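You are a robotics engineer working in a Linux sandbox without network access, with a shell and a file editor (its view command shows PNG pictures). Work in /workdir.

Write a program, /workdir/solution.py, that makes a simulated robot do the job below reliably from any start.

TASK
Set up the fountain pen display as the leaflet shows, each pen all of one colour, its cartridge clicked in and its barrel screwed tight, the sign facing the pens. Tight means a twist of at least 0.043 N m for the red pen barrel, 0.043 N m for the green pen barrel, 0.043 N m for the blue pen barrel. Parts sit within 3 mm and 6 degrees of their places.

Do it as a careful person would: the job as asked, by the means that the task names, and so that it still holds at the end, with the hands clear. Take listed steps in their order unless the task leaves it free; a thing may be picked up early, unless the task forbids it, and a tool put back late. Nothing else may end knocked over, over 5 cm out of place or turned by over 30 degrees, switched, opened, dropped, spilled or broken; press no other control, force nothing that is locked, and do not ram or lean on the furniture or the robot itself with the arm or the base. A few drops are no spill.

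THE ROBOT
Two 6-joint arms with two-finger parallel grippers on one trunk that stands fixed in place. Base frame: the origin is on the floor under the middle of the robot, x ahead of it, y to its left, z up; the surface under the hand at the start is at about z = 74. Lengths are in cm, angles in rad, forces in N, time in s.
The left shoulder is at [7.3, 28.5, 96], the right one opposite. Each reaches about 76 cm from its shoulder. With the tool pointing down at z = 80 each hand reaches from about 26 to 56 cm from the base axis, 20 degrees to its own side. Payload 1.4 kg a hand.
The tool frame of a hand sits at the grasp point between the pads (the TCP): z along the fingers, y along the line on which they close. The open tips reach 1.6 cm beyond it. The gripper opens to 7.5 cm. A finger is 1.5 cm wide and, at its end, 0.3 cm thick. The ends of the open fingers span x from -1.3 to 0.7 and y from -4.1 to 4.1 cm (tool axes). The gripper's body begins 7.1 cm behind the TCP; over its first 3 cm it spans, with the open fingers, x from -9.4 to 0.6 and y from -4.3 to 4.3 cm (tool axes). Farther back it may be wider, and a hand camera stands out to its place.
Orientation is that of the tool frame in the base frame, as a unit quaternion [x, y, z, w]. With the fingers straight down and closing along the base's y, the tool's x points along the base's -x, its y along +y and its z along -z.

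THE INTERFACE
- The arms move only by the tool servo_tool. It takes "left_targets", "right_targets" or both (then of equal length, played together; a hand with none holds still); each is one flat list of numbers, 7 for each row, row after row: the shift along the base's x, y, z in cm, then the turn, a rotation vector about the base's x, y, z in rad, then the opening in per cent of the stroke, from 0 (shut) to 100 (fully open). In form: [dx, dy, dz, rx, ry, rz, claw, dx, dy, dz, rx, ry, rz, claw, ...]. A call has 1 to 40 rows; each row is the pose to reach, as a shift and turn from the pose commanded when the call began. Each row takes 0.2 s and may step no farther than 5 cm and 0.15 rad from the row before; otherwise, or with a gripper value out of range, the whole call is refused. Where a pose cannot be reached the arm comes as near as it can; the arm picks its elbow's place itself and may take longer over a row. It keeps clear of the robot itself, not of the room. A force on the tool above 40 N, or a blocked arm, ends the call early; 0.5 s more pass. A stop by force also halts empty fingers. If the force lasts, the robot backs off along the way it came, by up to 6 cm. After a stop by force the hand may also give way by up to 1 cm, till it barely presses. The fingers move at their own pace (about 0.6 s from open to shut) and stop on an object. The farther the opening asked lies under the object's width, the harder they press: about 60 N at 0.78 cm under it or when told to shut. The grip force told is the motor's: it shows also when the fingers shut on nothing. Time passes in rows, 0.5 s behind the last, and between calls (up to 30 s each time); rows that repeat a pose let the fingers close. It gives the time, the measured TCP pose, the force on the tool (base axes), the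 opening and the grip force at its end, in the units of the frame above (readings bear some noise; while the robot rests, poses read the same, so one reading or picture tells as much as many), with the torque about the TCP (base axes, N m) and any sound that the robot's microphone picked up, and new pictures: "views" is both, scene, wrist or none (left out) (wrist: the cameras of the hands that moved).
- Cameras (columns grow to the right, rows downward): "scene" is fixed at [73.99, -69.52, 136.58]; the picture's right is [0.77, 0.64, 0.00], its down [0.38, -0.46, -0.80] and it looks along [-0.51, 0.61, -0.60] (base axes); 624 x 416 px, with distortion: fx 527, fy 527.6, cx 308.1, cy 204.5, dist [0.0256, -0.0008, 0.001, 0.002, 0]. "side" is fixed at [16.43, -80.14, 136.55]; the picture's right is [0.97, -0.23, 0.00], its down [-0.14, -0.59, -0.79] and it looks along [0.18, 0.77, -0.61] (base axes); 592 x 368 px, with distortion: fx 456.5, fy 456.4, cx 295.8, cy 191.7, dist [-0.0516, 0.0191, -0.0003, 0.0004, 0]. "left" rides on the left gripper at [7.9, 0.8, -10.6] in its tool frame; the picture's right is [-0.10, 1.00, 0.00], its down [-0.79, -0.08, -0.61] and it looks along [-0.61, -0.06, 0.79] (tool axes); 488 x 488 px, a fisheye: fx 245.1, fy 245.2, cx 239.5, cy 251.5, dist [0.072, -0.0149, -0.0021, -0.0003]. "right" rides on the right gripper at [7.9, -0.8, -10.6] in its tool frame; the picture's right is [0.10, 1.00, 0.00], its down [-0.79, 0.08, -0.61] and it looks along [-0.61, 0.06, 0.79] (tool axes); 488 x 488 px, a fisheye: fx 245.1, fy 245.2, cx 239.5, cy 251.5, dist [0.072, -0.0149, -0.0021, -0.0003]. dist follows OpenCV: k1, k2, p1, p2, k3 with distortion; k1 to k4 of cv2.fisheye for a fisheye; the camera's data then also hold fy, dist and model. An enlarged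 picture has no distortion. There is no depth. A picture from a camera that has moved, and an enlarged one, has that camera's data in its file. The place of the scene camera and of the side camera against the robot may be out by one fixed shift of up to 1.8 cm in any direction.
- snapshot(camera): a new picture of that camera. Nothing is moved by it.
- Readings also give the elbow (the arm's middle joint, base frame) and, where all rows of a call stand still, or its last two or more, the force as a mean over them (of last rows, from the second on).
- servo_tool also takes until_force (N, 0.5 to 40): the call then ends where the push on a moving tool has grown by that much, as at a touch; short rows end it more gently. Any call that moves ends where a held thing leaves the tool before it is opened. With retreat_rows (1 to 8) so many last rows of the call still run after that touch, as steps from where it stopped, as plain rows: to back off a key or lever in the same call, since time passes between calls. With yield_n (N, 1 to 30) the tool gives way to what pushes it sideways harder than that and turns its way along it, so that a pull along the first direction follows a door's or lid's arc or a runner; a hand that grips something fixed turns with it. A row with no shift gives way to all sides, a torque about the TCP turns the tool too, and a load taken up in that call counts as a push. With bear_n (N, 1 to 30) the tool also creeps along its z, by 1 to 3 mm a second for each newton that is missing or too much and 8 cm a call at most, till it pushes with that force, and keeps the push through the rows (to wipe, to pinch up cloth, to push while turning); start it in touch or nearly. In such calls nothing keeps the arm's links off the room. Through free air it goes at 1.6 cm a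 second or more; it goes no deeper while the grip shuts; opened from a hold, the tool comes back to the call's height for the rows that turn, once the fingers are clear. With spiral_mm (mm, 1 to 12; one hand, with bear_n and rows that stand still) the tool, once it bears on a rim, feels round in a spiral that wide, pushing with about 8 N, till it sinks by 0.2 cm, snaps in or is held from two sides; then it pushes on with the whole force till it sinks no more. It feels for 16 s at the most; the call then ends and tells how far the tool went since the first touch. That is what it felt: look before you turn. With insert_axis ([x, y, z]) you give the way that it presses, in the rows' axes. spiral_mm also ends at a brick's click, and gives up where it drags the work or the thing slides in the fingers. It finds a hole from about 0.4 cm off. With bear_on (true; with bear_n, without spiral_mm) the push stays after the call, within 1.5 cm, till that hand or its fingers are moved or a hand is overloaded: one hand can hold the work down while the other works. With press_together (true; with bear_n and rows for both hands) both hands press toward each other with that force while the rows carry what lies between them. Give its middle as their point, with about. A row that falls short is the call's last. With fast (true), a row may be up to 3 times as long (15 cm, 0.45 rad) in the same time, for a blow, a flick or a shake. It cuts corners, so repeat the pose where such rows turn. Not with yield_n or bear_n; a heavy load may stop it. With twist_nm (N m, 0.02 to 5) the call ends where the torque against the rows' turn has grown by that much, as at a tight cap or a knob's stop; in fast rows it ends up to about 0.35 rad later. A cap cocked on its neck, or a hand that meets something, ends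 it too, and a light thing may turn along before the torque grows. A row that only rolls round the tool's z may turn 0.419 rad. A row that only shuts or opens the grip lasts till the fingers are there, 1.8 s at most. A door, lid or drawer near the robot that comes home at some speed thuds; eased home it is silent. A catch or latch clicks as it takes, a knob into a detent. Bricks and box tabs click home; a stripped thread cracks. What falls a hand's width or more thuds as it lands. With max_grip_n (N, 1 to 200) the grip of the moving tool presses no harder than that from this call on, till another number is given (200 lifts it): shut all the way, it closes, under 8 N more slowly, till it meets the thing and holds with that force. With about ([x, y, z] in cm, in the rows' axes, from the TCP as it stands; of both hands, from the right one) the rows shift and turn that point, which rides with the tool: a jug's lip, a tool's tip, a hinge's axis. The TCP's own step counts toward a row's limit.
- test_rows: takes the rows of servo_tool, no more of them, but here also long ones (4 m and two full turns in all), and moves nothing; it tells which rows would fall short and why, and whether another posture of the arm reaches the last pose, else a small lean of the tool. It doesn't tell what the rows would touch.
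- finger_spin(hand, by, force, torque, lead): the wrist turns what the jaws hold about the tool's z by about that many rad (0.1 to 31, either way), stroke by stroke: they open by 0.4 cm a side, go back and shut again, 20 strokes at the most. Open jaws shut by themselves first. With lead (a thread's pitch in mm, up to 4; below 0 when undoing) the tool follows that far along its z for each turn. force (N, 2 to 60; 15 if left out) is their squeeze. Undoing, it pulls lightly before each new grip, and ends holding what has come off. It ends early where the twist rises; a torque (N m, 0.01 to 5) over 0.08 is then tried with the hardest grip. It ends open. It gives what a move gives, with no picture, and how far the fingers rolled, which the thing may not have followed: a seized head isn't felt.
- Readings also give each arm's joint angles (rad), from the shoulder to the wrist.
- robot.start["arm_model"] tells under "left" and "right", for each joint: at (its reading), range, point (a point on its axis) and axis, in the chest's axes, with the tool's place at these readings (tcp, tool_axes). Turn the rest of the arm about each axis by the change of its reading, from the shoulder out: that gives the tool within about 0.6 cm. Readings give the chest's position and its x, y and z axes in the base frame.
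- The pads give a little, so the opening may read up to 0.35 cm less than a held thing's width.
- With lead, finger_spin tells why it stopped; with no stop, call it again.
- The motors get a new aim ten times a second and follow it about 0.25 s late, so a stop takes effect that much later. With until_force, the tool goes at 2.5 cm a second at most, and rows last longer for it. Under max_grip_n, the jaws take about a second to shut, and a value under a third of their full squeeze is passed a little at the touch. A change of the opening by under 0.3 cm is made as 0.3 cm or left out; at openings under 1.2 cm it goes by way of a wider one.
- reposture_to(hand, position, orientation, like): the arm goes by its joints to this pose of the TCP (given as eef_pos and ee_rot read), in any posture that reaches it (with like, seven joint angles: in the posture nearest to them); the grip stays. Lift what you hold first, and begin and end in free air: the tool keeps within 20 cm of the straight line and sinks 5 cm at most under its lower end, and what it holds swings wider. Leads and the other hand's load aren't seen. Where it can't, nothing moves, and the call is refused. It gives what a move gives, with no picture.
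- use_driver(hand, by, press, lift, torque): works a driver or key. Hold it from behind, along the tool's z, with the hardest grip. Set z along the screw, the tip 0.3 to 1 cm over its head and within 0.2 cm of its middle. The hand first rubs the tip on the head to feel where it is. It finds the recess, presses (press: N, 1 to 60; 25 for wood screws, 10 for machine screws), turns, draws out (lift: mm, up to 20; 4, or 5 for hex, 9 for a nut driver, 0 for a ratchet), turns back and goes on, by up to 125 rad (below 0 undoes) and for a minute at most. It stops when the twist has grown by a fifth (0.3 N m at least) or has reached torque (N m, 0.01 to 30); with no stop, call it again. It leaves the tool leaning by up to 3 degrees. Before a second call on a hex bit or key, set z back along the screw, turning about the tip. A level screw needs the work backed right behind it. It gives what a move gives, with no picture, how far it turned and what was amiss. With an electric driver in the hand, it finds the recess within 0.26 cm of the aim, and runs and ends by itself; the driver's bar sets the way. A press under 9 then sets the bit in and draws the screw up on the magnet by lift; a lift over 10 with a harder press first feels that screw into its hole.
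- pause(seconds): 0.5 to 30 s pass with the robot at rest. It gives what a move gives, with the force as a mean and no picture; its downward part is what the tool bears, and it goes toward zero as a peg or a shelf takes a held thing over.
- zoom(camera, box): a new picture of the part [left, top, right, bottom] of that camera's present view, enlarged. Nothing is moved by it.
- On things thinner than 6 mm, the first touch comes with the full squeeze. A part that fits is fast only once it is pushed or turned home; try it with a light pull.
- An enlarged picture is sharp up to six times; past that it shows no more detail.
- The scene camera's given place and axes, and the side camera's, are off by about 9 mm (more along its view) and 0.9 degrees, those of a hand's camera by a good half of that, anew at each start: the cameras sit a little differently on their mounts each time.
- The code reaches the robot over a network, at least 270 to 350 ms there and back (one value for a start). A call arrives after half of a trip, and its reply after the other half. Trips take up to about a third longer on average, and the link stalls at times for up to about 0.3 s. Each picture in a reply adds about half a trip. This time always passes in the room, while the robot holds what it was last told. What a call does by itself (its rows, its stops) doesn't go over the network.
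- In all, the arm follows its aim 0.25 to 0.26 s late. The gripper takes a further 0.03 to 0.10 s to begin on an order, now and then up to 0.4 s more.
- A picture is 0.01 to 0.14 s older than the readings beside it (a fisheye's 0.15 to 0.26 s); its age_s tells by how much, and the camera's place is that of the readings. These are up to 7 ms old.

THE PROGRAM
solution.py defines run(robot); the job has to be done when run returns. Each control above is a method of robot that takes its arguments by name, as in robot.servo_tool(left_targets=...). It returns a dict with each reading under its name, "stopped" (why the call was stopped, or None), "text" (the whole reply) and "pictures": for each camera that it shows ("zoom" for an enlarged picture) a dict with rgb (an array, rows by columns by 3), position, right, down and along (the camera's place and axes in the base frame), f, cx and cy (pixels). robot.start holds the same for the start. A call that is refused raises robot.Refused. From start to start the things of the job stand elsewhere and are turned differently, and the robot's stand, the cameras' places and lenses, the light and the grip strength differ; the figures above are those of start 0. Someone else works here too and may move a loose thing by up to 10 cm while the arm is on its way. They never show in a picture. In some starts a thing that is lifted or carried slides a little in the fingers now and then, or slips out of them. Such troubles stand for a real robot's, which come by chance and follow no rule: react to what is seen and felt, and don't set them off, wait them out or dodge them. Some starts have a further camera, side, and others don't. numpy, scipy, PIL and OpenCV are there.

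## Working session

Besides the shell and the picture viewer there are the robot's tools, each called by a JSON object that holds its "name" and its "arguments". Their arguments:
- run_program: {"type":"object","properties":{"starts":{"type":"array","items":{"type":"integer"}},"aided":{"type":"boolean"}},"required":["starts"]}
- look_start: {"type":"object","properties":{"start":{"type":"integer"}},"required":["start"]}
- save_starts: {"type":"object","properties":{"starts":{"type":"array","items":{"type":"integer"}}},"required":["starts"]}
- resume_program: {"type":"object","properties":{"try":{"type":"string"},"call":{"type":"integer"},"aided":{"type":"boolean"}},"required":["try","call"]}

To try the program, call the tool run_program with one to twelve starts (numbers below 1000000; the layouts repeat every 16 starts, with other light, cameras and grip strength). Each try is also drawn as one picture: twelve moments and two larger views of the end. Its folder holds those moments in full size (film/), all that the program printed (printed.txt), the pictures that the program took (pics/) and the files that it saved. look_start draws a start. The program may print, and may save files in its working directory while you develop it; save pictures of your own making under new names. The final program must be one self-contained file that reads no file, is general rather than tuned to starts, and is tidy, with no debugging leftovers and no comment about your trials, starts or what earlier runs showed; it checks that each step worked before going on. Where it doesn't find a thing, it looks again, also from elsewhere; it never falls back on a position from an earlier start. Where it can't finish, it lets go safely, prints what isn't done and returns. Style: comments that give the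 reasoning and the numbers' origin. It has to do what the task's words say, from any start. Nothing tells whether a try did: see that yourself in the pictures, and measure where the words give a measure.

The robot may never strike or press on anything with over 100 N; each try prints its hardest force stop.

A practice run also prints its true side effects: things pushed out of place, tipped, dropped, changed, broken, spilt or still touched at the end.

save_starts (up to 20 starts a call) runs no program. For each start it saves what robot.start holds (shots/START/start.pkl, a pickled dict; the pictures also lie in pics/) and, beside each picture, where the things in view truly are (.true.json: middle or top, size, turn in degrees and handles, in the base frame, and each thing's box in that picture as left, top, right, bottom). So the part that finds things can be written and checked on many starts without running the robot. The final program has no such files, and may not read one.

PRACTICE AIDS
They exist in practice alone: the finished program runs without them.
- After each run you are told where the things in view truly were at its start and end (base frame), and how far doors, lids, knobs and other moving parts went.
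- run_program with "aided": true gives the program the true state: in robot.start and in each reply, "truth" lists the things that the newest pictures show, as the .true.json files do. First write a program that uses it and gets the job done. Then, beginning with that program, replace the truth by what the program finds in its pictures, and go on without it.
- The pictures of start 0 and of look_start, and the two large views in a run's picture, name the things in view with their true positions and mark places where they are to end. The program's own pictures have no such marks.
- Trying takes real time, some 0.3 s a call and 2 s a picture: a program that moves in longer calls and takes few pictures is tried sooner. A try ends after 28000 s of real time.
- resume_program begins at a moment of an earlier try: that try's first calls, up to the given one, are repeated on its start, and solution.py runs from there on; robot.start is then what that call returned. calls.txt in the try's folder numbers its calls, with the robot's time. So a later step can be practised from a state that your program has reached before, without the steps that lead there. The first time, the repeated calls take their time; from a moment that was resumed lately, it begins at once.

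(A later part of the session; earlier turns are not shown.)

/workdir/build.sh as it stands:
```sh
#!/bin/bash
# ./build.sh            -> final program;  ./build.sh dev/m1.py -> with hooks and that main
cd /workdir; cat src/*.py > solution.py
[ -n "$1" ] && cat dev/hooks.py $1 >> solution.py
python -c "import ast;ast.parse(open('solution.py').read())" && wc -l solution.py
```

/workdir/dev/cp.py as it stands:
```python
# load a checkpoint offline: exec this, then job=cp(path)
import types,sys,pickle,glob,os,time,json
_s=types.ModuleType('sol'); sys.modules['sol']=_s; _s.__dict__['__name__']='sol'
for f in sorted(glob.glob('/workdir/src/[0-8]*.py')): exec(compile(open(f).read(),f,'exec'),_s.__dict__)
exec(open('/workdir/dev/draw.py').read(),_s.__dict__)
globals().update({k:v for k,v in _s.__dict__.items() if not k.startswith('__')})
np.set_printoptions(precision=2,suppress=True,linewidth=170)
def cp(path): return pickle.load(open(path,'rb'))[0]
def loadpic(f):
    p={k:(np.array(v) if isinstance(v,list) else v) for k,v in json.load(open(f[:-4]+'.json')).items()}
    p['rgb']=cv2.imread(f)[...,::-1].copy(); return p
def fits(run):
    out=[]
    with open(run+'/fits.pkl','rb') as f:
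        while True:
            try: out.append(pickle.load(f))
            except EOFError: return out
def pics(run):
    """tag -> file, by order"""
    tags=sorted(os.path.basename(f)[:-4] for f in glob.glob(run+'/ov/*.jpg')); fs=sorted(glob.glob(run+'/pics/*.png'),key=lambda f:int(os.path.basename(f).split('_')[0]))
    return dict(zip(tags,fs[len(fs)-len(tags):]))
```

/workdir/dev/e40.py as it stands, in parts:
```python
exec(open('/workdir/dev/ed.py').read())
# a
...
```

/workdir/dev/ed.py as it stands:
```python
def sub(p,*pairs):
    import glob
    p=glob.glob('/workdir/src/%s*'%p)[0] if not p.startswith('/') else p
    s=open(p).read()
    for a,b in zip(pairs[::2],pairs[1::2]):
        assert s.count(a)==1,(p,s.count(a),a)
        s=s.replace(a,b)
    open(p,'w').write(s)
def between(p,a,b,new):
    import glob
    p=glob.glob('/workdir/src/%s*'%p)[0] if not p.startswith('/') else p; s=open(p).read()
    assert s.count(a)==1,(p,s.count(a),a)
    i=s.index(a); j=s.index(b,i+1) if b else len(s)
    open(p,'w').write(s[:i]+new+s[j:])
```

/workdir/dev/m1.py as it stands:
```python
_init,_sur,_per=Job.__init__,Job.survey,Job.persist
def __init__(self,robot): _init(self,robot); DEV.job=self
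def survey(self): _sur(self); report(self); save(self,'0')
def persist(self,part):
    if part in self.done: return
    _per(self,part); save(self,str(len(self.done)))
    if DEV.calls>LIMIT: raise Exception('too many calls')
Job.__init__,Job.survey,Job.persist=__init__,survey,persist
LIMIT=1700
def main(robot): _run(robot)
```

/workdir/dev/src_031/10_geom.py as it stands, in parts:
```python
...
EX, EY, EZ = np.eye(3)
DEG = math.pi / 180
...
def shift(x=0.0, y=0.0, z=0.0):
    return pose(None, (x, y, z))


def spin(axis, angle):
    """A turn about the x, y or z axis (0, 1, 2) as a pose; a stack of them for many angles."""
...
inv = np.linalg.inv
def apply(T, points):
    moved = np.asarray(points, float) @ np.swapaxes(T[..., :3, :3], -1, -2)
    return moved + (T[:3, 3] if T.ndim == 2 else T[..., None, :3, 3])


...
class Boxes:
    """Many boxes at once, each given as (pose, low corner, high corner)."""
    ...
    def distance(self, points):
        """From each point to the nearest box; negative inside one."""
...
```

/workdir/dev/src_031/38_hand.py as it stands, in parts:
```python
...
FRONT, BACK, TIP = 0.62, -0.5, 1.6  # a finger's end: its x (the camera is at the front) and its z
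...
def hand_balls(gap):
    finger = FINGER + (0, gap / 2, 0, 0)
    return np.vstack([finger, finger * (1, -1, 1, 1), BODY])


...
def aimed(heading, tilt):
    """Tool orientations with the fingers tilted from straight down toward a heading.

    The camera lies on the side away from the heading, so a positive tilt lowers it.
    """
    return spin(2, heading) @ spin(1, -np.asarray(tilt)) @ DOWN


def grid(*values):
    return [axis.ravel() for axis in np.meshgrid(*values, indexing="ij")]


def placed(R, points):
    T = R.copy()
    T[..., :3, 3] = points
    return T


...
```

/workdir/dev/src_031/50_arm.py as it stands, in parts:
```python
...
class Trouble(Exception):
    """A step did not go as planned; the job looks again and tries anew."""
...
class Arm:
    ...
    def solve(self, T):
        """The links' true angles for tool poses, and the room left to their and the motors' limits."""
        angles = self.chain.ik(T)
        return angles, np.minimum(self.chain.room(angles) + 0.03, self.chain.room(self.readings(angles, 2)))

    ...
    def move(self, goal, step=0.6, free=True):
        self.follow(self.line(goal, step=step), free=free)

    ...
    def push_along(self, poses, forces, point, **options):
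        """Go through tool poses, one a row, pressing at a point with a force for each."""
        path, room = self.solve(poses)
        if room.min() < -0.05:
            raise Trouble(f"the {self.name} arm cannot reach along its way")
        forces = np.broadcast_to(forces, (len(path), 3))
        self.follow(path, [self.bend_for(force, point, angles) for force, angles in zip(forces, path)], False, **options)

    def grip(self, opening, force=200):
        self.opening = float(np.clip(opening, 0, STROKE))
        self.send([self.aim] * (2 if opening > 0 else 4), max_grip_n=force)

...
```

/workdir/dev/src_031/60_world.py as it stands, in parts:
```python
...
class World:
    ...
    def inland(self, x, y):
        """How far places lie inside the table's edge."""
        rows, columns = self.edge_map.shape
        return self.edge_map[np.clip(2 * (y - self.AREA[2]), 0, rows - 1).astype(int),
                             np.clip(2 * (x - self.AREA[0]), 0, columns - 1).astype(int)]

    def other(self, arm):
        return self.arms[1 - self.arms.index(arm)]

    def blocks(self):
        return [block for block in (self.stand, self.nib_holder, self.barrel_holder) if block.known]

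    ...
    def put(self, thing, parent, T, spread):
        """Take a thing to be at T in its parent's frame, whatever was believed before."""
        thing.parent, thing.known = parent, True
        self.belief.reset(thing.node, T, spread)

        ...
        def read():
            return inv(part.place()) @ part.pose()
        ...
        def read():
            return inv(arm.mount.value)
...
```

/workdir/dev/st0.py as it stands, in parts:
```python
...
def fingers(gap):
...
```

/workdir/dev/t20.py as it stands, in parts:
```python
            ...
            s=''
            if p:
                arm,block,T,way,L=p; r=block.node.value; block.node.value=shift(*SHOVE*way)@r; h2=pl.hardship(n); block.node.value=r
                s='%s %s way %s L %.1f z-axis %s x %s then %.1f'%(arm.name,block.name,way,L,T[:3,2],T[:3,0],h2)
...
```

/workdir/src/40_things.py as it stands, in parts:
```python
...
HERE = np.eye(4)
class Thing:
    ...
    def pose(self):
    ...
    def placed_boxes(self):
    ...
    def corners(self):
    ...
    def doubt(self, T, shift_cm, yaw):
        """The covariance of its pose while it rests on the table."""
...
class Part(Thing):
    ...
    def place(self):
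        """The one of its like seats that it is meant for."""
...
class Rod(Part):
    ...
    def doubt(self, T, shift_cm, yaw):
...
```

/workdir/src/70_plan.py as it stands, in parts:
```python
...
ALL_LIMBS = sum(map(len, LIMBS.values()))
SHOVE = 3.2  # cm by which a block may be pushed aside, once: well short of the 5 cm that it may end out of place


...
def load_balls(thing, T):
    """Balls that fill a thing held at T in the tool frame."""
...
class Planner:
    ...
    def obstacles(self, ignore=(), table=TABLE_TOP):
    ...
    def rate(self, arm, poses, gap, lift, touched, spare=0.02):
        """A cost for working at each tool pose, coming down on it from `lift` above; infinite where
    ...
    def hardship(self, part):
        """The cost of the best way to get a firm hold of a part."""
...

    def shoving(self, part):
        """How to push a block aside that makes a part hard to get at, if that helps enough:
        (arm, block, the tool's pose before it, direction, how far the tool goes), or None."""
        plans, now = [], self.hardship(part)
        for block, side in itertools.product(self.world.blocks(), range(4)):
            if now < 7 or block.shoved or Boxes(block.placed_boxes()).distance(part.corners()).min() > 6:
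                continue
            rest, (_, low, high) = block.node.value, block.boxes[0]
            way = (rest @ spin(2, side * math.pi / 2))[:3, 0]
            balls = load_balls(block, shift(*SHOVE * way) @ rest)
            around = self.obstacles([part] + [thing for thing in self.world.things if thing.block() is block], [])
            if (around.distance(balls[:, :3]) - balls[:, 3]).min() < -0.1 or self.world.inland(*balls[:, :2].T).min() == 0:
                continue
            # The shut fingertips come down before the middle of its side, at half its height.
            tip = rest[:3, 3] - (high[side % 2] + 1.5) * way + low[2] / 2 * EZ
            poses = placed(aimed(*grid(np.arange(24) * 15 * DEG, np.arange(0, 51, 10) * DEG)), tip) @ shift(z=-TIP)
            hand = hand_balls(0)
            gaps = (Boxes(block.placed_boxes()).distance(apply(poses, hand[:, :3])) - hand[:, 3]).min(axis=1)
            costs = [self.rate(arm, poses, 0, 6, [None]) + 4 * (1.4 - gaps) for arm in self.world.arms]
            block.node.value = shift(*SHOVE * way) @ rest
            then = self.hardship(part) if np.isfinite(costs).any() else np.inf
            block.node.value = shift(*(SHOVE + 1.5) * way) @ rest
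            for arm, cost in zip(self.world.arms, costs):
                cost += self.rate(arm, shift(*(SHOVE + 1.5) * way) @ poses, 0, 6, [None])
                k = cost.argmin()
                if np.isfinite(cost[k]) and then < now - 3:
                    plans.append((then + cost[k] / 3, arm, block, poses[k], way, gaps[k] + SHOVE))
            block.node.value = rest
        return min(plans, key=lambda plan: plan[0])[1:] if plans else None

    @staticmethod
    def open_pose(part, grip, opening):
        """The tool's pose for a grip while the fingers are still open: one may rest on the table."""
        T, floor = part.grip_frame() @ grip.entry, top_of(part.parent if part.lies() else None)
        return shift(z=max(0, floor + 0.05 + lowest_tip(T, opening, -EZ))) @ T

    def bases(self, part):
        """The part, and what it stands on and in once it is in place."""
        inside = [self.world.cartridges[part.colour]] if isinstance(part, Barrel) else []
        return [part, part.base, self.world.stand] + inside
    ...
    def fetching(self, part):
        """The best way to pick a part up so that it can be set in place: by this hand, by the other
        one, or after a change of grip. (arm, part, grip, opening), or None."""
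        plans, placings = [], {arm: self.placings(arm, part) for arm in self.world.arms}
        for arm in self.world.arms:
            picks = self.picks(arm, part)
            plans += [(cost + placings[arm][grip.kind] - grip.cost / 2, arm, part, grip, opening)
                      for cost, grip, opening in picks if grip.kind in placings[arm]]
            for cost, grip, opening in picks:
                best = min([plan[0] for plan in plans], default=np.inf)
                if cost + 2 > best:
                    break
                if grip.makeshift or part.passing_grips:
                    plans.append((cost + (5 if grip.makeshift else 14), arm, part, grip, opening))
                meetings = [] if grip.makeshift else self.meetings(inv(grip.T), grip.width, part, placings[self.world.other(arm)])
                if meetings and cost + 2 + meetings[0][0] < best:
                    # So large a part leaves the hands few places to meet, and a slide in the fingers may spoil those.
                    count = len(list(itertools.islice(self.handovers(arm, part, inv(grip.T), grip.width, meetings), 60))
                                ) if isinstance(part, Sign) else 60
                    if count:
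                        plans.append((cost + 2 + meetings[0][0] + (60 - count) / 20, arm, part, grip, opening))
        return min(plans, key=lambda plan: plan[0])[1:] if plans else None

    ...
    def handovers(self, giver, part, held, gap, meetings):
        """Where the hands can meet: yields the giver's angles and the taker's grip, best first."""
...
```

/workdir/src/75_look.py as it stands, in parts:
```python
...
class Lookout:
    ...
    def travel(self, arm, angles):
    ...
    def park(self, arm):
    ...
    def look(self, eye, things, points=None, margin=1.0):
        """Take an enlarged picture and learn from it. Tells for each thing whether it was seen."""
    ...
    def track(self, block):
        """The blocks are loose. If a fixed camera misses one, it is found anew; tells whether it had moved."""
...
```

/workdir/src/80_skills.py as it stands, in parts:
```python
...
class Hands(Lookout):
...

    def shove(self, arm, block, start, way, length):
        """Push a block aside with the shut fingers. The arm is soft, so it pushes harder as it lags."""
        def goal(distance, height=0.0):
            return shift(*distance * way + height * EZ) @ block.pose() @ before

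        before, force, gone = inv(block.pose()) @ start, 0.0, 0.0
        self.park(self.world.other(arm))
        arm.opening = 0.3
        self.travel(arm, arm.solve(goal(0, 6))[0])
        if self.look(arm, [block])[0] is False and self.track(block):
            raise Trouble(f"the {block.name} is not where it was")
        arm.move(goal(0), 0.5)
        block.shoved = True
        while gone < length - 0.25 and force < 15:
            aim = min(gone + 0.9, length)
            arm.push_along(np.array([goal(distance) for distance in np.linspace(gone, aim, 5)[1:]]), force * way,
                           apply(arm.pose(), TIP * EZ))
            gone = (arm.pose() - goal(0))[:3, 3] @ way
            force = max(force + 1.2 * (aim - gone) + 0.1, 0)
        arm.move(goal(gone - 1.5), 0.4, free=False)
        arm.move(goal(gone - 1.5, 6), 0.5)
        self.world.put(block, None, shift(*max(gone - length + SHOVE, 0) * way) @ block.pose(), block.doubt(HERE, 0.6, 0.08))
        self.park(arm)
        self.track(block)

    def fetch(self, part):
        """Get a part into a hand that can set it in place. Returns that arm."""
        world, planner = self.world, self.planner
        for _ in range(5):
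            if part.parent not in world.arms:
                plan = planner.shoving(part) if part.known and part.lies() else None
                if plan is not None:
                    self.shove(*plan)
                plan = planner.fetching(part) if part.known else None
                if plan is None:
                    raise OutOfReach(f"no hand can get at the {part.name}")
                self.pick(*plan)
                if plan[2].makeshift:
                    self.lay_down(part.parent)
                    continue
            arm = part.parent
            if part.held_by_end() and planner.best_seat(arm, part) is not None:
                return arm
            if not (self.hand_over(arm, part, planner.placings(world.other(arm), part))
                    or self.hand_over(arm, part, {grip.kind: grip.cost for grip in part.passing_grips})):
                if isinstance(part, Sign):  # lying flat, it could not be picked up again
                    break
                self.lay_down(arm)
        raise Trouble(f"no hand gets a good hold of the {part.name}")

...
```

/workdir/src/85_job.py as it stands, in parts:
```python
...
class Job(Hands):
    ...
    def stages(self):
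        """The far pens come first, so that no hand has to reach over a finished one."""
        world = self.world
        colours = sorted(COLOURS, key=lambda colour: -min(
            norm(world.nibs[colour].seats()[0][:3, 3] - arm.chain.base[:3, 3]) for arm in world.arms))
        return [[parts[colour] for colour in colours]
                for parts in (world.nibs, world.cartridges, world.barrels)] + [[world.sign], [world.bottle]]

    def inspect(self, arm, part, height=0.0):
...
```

```bash
cd /workdir && cat > dev/e41.py <<'EOF'
exec(open('/workdir/dev/ed.py').read())
between('70','    def shoving(self, part):','    @staticmethod\n    def open_pose(','''    def shoving(self, part):
        """How to push a block aside that makes a part hard to get at, if that helps enough:
        (arm, block, the tool's pose before it, direction), or None."""
        plans, now, hand = [], self.hardship(part), hand_balls(0)
        heading, tilt = grid(np.arange(24) * 15 * DEG, np.arange(0, 51, 10) * DEG)
        for block, side in itertools.product(self.world.blocks(), range(4)):
            if now < HARD or block.shoved or Boxes(block.placed_boxes()).distance(part.corners()).min() > 6:
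                continue
            rest, (_, low, high) = block.node.value, block.boxes[0]
            way = (rest @ spin(2, side * math.pi / 2))[:3, 0]
            balls = load_balls(block, shift(*SHOVE * way) @ rest)
            around = self.obstacles([part] + [thing for thing in self.world.things if thing.block() is block], [])
            if (around.distance(balls[:, :3]) - balls[:, 3]).min() < -0.1 or self.world.inland(*balls[:, :2].T).min() == 0:
                continue
            # The shut fingers come down before the middle of its side, and should meet that with their tips.
            tip = rest[:3, 3] - (high[side % 2] + RUN_UP) * way + low[2] / 2 * EZ
            poses = placed(aimed(heading, tilt), tip) @ shift(z=-TIP)
            early = RUN_UP - (Boxes(block.placed_boxes()).distance(apply(poses, hand[:, :3])) - hand[:, 3]).min(axis=1)
            poses[:, :3, 3] -= np.outer(early, way)
            costs = 2 * early + np.square(tilt)
            for stroke in (shift(), shift(*(RUN_UP + SHOVE) * way)):
                block.node.value = stroke @ rest
                costs = costs + np.array([self.rate(arm, stroke @ poses, 0, 6, [None]) for arm in self.world.arms])
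            block.node.value = shift(*SHOVE * way) @ rest
            then = self.hardship(part) if np.isfinite(costs).any() else np.inf
            block.node.value = rest
            if then < now - 3:
                arm, k = np.unravel_index(costs.argmin(), costs.shape)
                plans.append((then + costs.min() / 3, self.world.arms[arm], block, poses[k], way))
        return min(plans, key=lambda plan: plan[0])[1:] if plans else None

''')
sub('70','''SHOVE = 3.2  # cm by which a block may be pushed aside, once: well short of the 5 cm that it may end out of place
''','''HARD = 7  # a pick that costs more has to be made blind, or by a makeshift grip
# A block may be pushed aside once, well short of the 5 cm by which it may end out of place.
SHOVE, RUN_UP = 3.2, 1.3
''')
between('80','    def shove(self, arm','    def fetch(self, part):','''    def shove(self, arm, block, start, way):
        """Push a block aside with the shut fingers. The arm is soft, so it pushes the harder the more it lags."""
        def goal(distance, height=0.0):
            return shift(*(RUN_UP + distance) * way + height * EZ) @ block.pose() @ before

        before, force, gone = inv(block.pose()) @ start, 0.0, -RUN_UP
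        self.park(self.world.other(arm))
        self.planner.tried.append((arm, start))
        arm.opening = 0
        self.travel(arm, arm.solve(goal(gone, 6))[0])
        if self.look(arm, [block])[0] is False and self.track(block):
            raise Trouble(f"the {block.name} is not where it was")
        arm.move(goal(gone), 0.5)
        if (arm.pose() - goal(gone))[2, 3] > 1.1:
            raise Trouble(f"something is in the way of the {arm.name} hand")
        block.shoved = True
        while gone < SHOVE - 0.25 and force < 15:
            aim = min(gone + 0.9, SHOVE)
            arm.push_along(np.array([goal(distance) for distance in np.linspace(gone, aim, 5)[1:]]), force * way,
                           apply(arm.pose(), TIP * EZ))
            gone = (arm.pose() - goal(0))[:3, 3] @ way
            force = max(force + 1.2 * (aim - gone), 0)
        arm.move(goal(gone - 1.5), 0.4, free=False)
        arm.move(goal(gone - 1.5, 6), 0.5)
        self.world.put(block, None, shift(*max(gone, 0) * way) @ block.pose(), block.doubt(HERE, 0.6, 0.08))
        self.park(arm)
        self.track(block)

''')
sub('85','''        return [[parts[colour] for colour in colours]
                for parts in (world.nibs, world.cartridges, world.barrels)] + [[world.sign], [world.bottle]]
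''','''        stages = [[parts[colour] for colour in colours] for parts in (world.nibs, world.cartridges, world.barrels)]
        # A nib unit that is hard to get at waits till the others are out of the way.
        stages[0].sort(key=lambda nib: not nib.known or self.planner.hardship(nib) > HARD)
        return stages + [[world.sign], [world.bottle]]
''')
sub('70','''                    count = len(list(itertools.islice(self.handovers(arm, part, inv(grip.T), grip.width, meetings), 60))
                                ) if isinstance(part, Sign) else 60
''','''                    places = self.handovers(arm, part, inv(grip.T), grip.width, meetings)
                    count = len(list(itertools.islice(places, 60))) if isinstance(part, Sign) else 60
''')
EOF
python dev/e41.py && sed -i 's/arm,block,T,way,L=p;/arm,block,T,way=p; L=0;/' dev/t20.py && python dev/t20.py runs/031_start{114,126,124,118,113}/cp_0.pkl | grep way; python dev/t8.py runs/031_start119/cp_9.pkl 2>&1 | tail; cat dev/t8.py
```

```text
031_start114/cp_0.pkl green nib unit [55.4 46.5 74.8] hard 12.3 (1.5 7.4 s) left nib holder way [ 0.1 -1.  -0. ] L 0.0 z-axis [ 0.  0. -1.] x [-0. -1.  0.] then 2.4
031_start126/cp_0.pkl blue nib unit [64.9 25.4 74.7] hard inf (1.3 6.6 s) left nib holder way [-0.38 -0.93 -0.  ] L 0.0 z-axis [ 0.2  -0.74 -0.64] x [-0.17  0.62 -0.77] then 1.1
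031_start124/cp_0.pkl green nib unit [53.1 18.8 74.7] hard 11.6 (1.6 8.7 s) left nib holder way [-0.96  0.28  0.  ] L 0.0 z-axis [ 0.17 -0.04 -0.98] x [-0.95  0.25 -0.17] then 0.0
031_start118/cp_0.pkl blue nib unit [54.7 20.2 74.7] hard 10.7 (1.4 8.0 s) left nib holder way [0.95 0.3  0.  ] L 0.0 z-axis [ 0.56  0.32 -0.77] x [-0.66 -0.38 -0.64] then 0.1
 [-0.   -0.    1.   77.8 ]
 [ 0.    0.    0.    1.  ]] [[ -0.01   1.    -0.    73.3 ]
 [ -1.    -0.01  -0.   -14.58]
 [ -0.     0.     1.    74.  ]
 [  0.     0.     0.     1.  ]] True
left picks [(np.float64(5.78), array([-0.4,  0. ,  7. ]), 1.27), (np.float64(5.86), array([-3.2,  0. ,  7. ]), 1.27), (np.float64(5.86), array([-0.2,  0. ,  7. ]), 1.27), (np.float64(6.02), array([-0.6,  0. ,  6.9]), 1.27), (np.float64(6.03), array([-3.4,  0. ,  7. ]), 1.27), (np.float64(6.03), array([-3.1,  0. ,  6.9]), 1.27), (np.float64(6.03), array([-0.1,  0. ,  6.9]), 1.27), (np.float64(6.16), array([2.6, 0. , 7. ]), 1.27), (np.float64(6.24), array([-2.9,  0. ,  7. ]), 1.27), (np.float64(6.27), array([-3.6,  0. ,  6.9]), 1.27), (np.float64(6.27), array([2.4, 0. , 6.9]), 1.27), (np.float64(6.29), array([-3.1,  0. ,  7. ]), 1.27), (np.float64(6.33), array([-0.8,  0. ,  6.9]), 1.27), (np.float64(6.34), array([-0.3,  0. ,  7. ]), 1.27), (np.float64(6.45), array([-5.7,  0. ,  7. ]), 1.27), (np.float64(6.53), array([-5.4,  0. ,  7. ]), 1.27), (np.float64(6.57), array([ 0.1, -0. ,  7. ]), 1.27), (np.float64(6.57), array([-5.6,  0. ,  7. ]), 1.27), (np.float64(6.58), array([-3.8,  0. ,  6.9]), 1.27), (np.float64(6.58), array([-3.3,  0. ,  7. ]), 1.27), (np.float64(6.58), array([2.2, 0. , 6.9]), 1.27), (np.float64(6.61), array([2.8, 0. , 7. ]), 1.27), (np.float64(6.62), array([-5.9,  0. ,  7. ]), 1.27), (np.float64(6.62), array([-5.6,  0. ,  6.9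]), 1.27), (np.float64(6.72), array([-1. ,  0. ,  6.8]), 1.27), (np.float64(6.75), array([ 2.9, -0. ,  6.9]), 1.27), (np.float64(6.76), array([ 2.7, -0. ,  7. ]), 1.27), (np.float64(6.86), array([-6.1,  0. ,  6.9]), 1.27), (np.float64(6.95), array([4.9, 0. , 6.9]), 1.27), (np.float64(6.96), array([2. , 0. , 6.8]), 1.27), (np.float64(7.05), array([-0.1,  0. ,  7. ]), 1.27), (np.float64(7.07), array([5.1, 0. , 7. ]), 1.27), (np.float64(7.15), array([-5.3,  0. ,  7. ]), 1.27), (np.float64(7.17), array([-5.8,  0. ,  7. ]), 1.27), (np.float64(7.17), array([4.7, 0. , 6.9]), 1.27), (np.float64(7.23), array([-4. ,  0. ,  6.8]), 1.27), (np.float64(7.3), array([-6.3,  0. ,  6.9]), 1.27), (np.float64(7.41), array([-5.4,  0. ,  6.9]), 1.27), (np.float64(7.51), array([1.9, 0. , 6.7]), 1.27), (np.float64(7.54), array([-1.1,  0. ,  6.7]), 1.27), (np.float64(7.55), array([4.5, 0. , 6.8]), 1.27), (np.float64(7.6), array([ 5.2, -0. ,  7. ]), 1.27), (np.float64(7.75), array([ 0.2, -0. ,  7. ]), 1.51), (np.float64(7.88), array([-2.8,  0. ,  7. ]), 1.51), (np.float64(7.88), array([ 3.1, -0. ,  7. ]), 1.51), (np.float64(7.88), array([2.9, 0. , 7. ]), 1.51), (np.float64(7.94), array([0.1, 0. , 6.9]), 1.51), (np.float64(8.01), array([4.4, 0. , 6.7]), 1.27), (np.float64(8.05), array([-2.9,  0. ,  6.9]), 1.51), (np.float64(8.2), array([-6.5,  0. ,  6.8]), 1.27), (np.float64(8.35), array([-4.1,  0. ,  6.7]), 1.27), (np.float64(8.47), array([5.3, 0. , 7. ]), 1.51), (np.float64(8.51), array([-2.6,  0. ,  7. ]), 1.51), (np.float64(8.64), array([ 5.4, -0. ,  6.9]), 1.51), (np.float64(8.64), array([-5.1,  0. ,  7. ]), 1.51), (np.float64(8.75), array([ 5.6, -0. ,  7. ]), 1.51), (np.float64(8.88), array([5.4, 0. , 7. ]), 1.51), (np.float64(8.93), array([ 4.9, -0. ,  6.6]), 1.27), (np.float64(9.29), array([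 3.2, -0. ,  7. ]), 1.51), (np.float64(9.4), array([3.1, 0. , 6.9]), 1.51), (np.float64(9.83), array([-5.2,  0. ,  7. ]), 1.51), (np.float64(10.03), array([-6.6,  0. ,  6.7]), 1.51), (np.float64(10.54), array([-4.9,  0. ,  6.9]), 1.51)] 0.10973644256591797
 placings 8
right picks [] 0.1086874008178711
 placings 12
(<sol.Arm object at 0x7f5ea6cf3620>, <sol.Sign object at 0x7f5ea40ac1a0>, <sol.Grip object at 0x7f5ea4094cd0>, 2.770170592217177)
exec(open('/workdir/dev/cp.py').read())
job=cp(sys.argv[1]); w=job.world; pl=job.planner; s=w.sign
print(s.pose(), w.nib_holder.pose(), w.leaflet.pose(), w.leaflet.known)
for a in w.arms:
    t=time.time(); p=pl.picks(a,s); print(a.name,'picks',[(round(c,2),g.T[:3,3].round(1),round(g.span,2)) for c,g,o in p],time.time()-t)
    print(' placings',len(pl.placings(a,s)))
print(pl.fetching(s))
```

```bash
cd /workdir && ./build.sh dev/m1.py
```

```text
3077 solution.py
```

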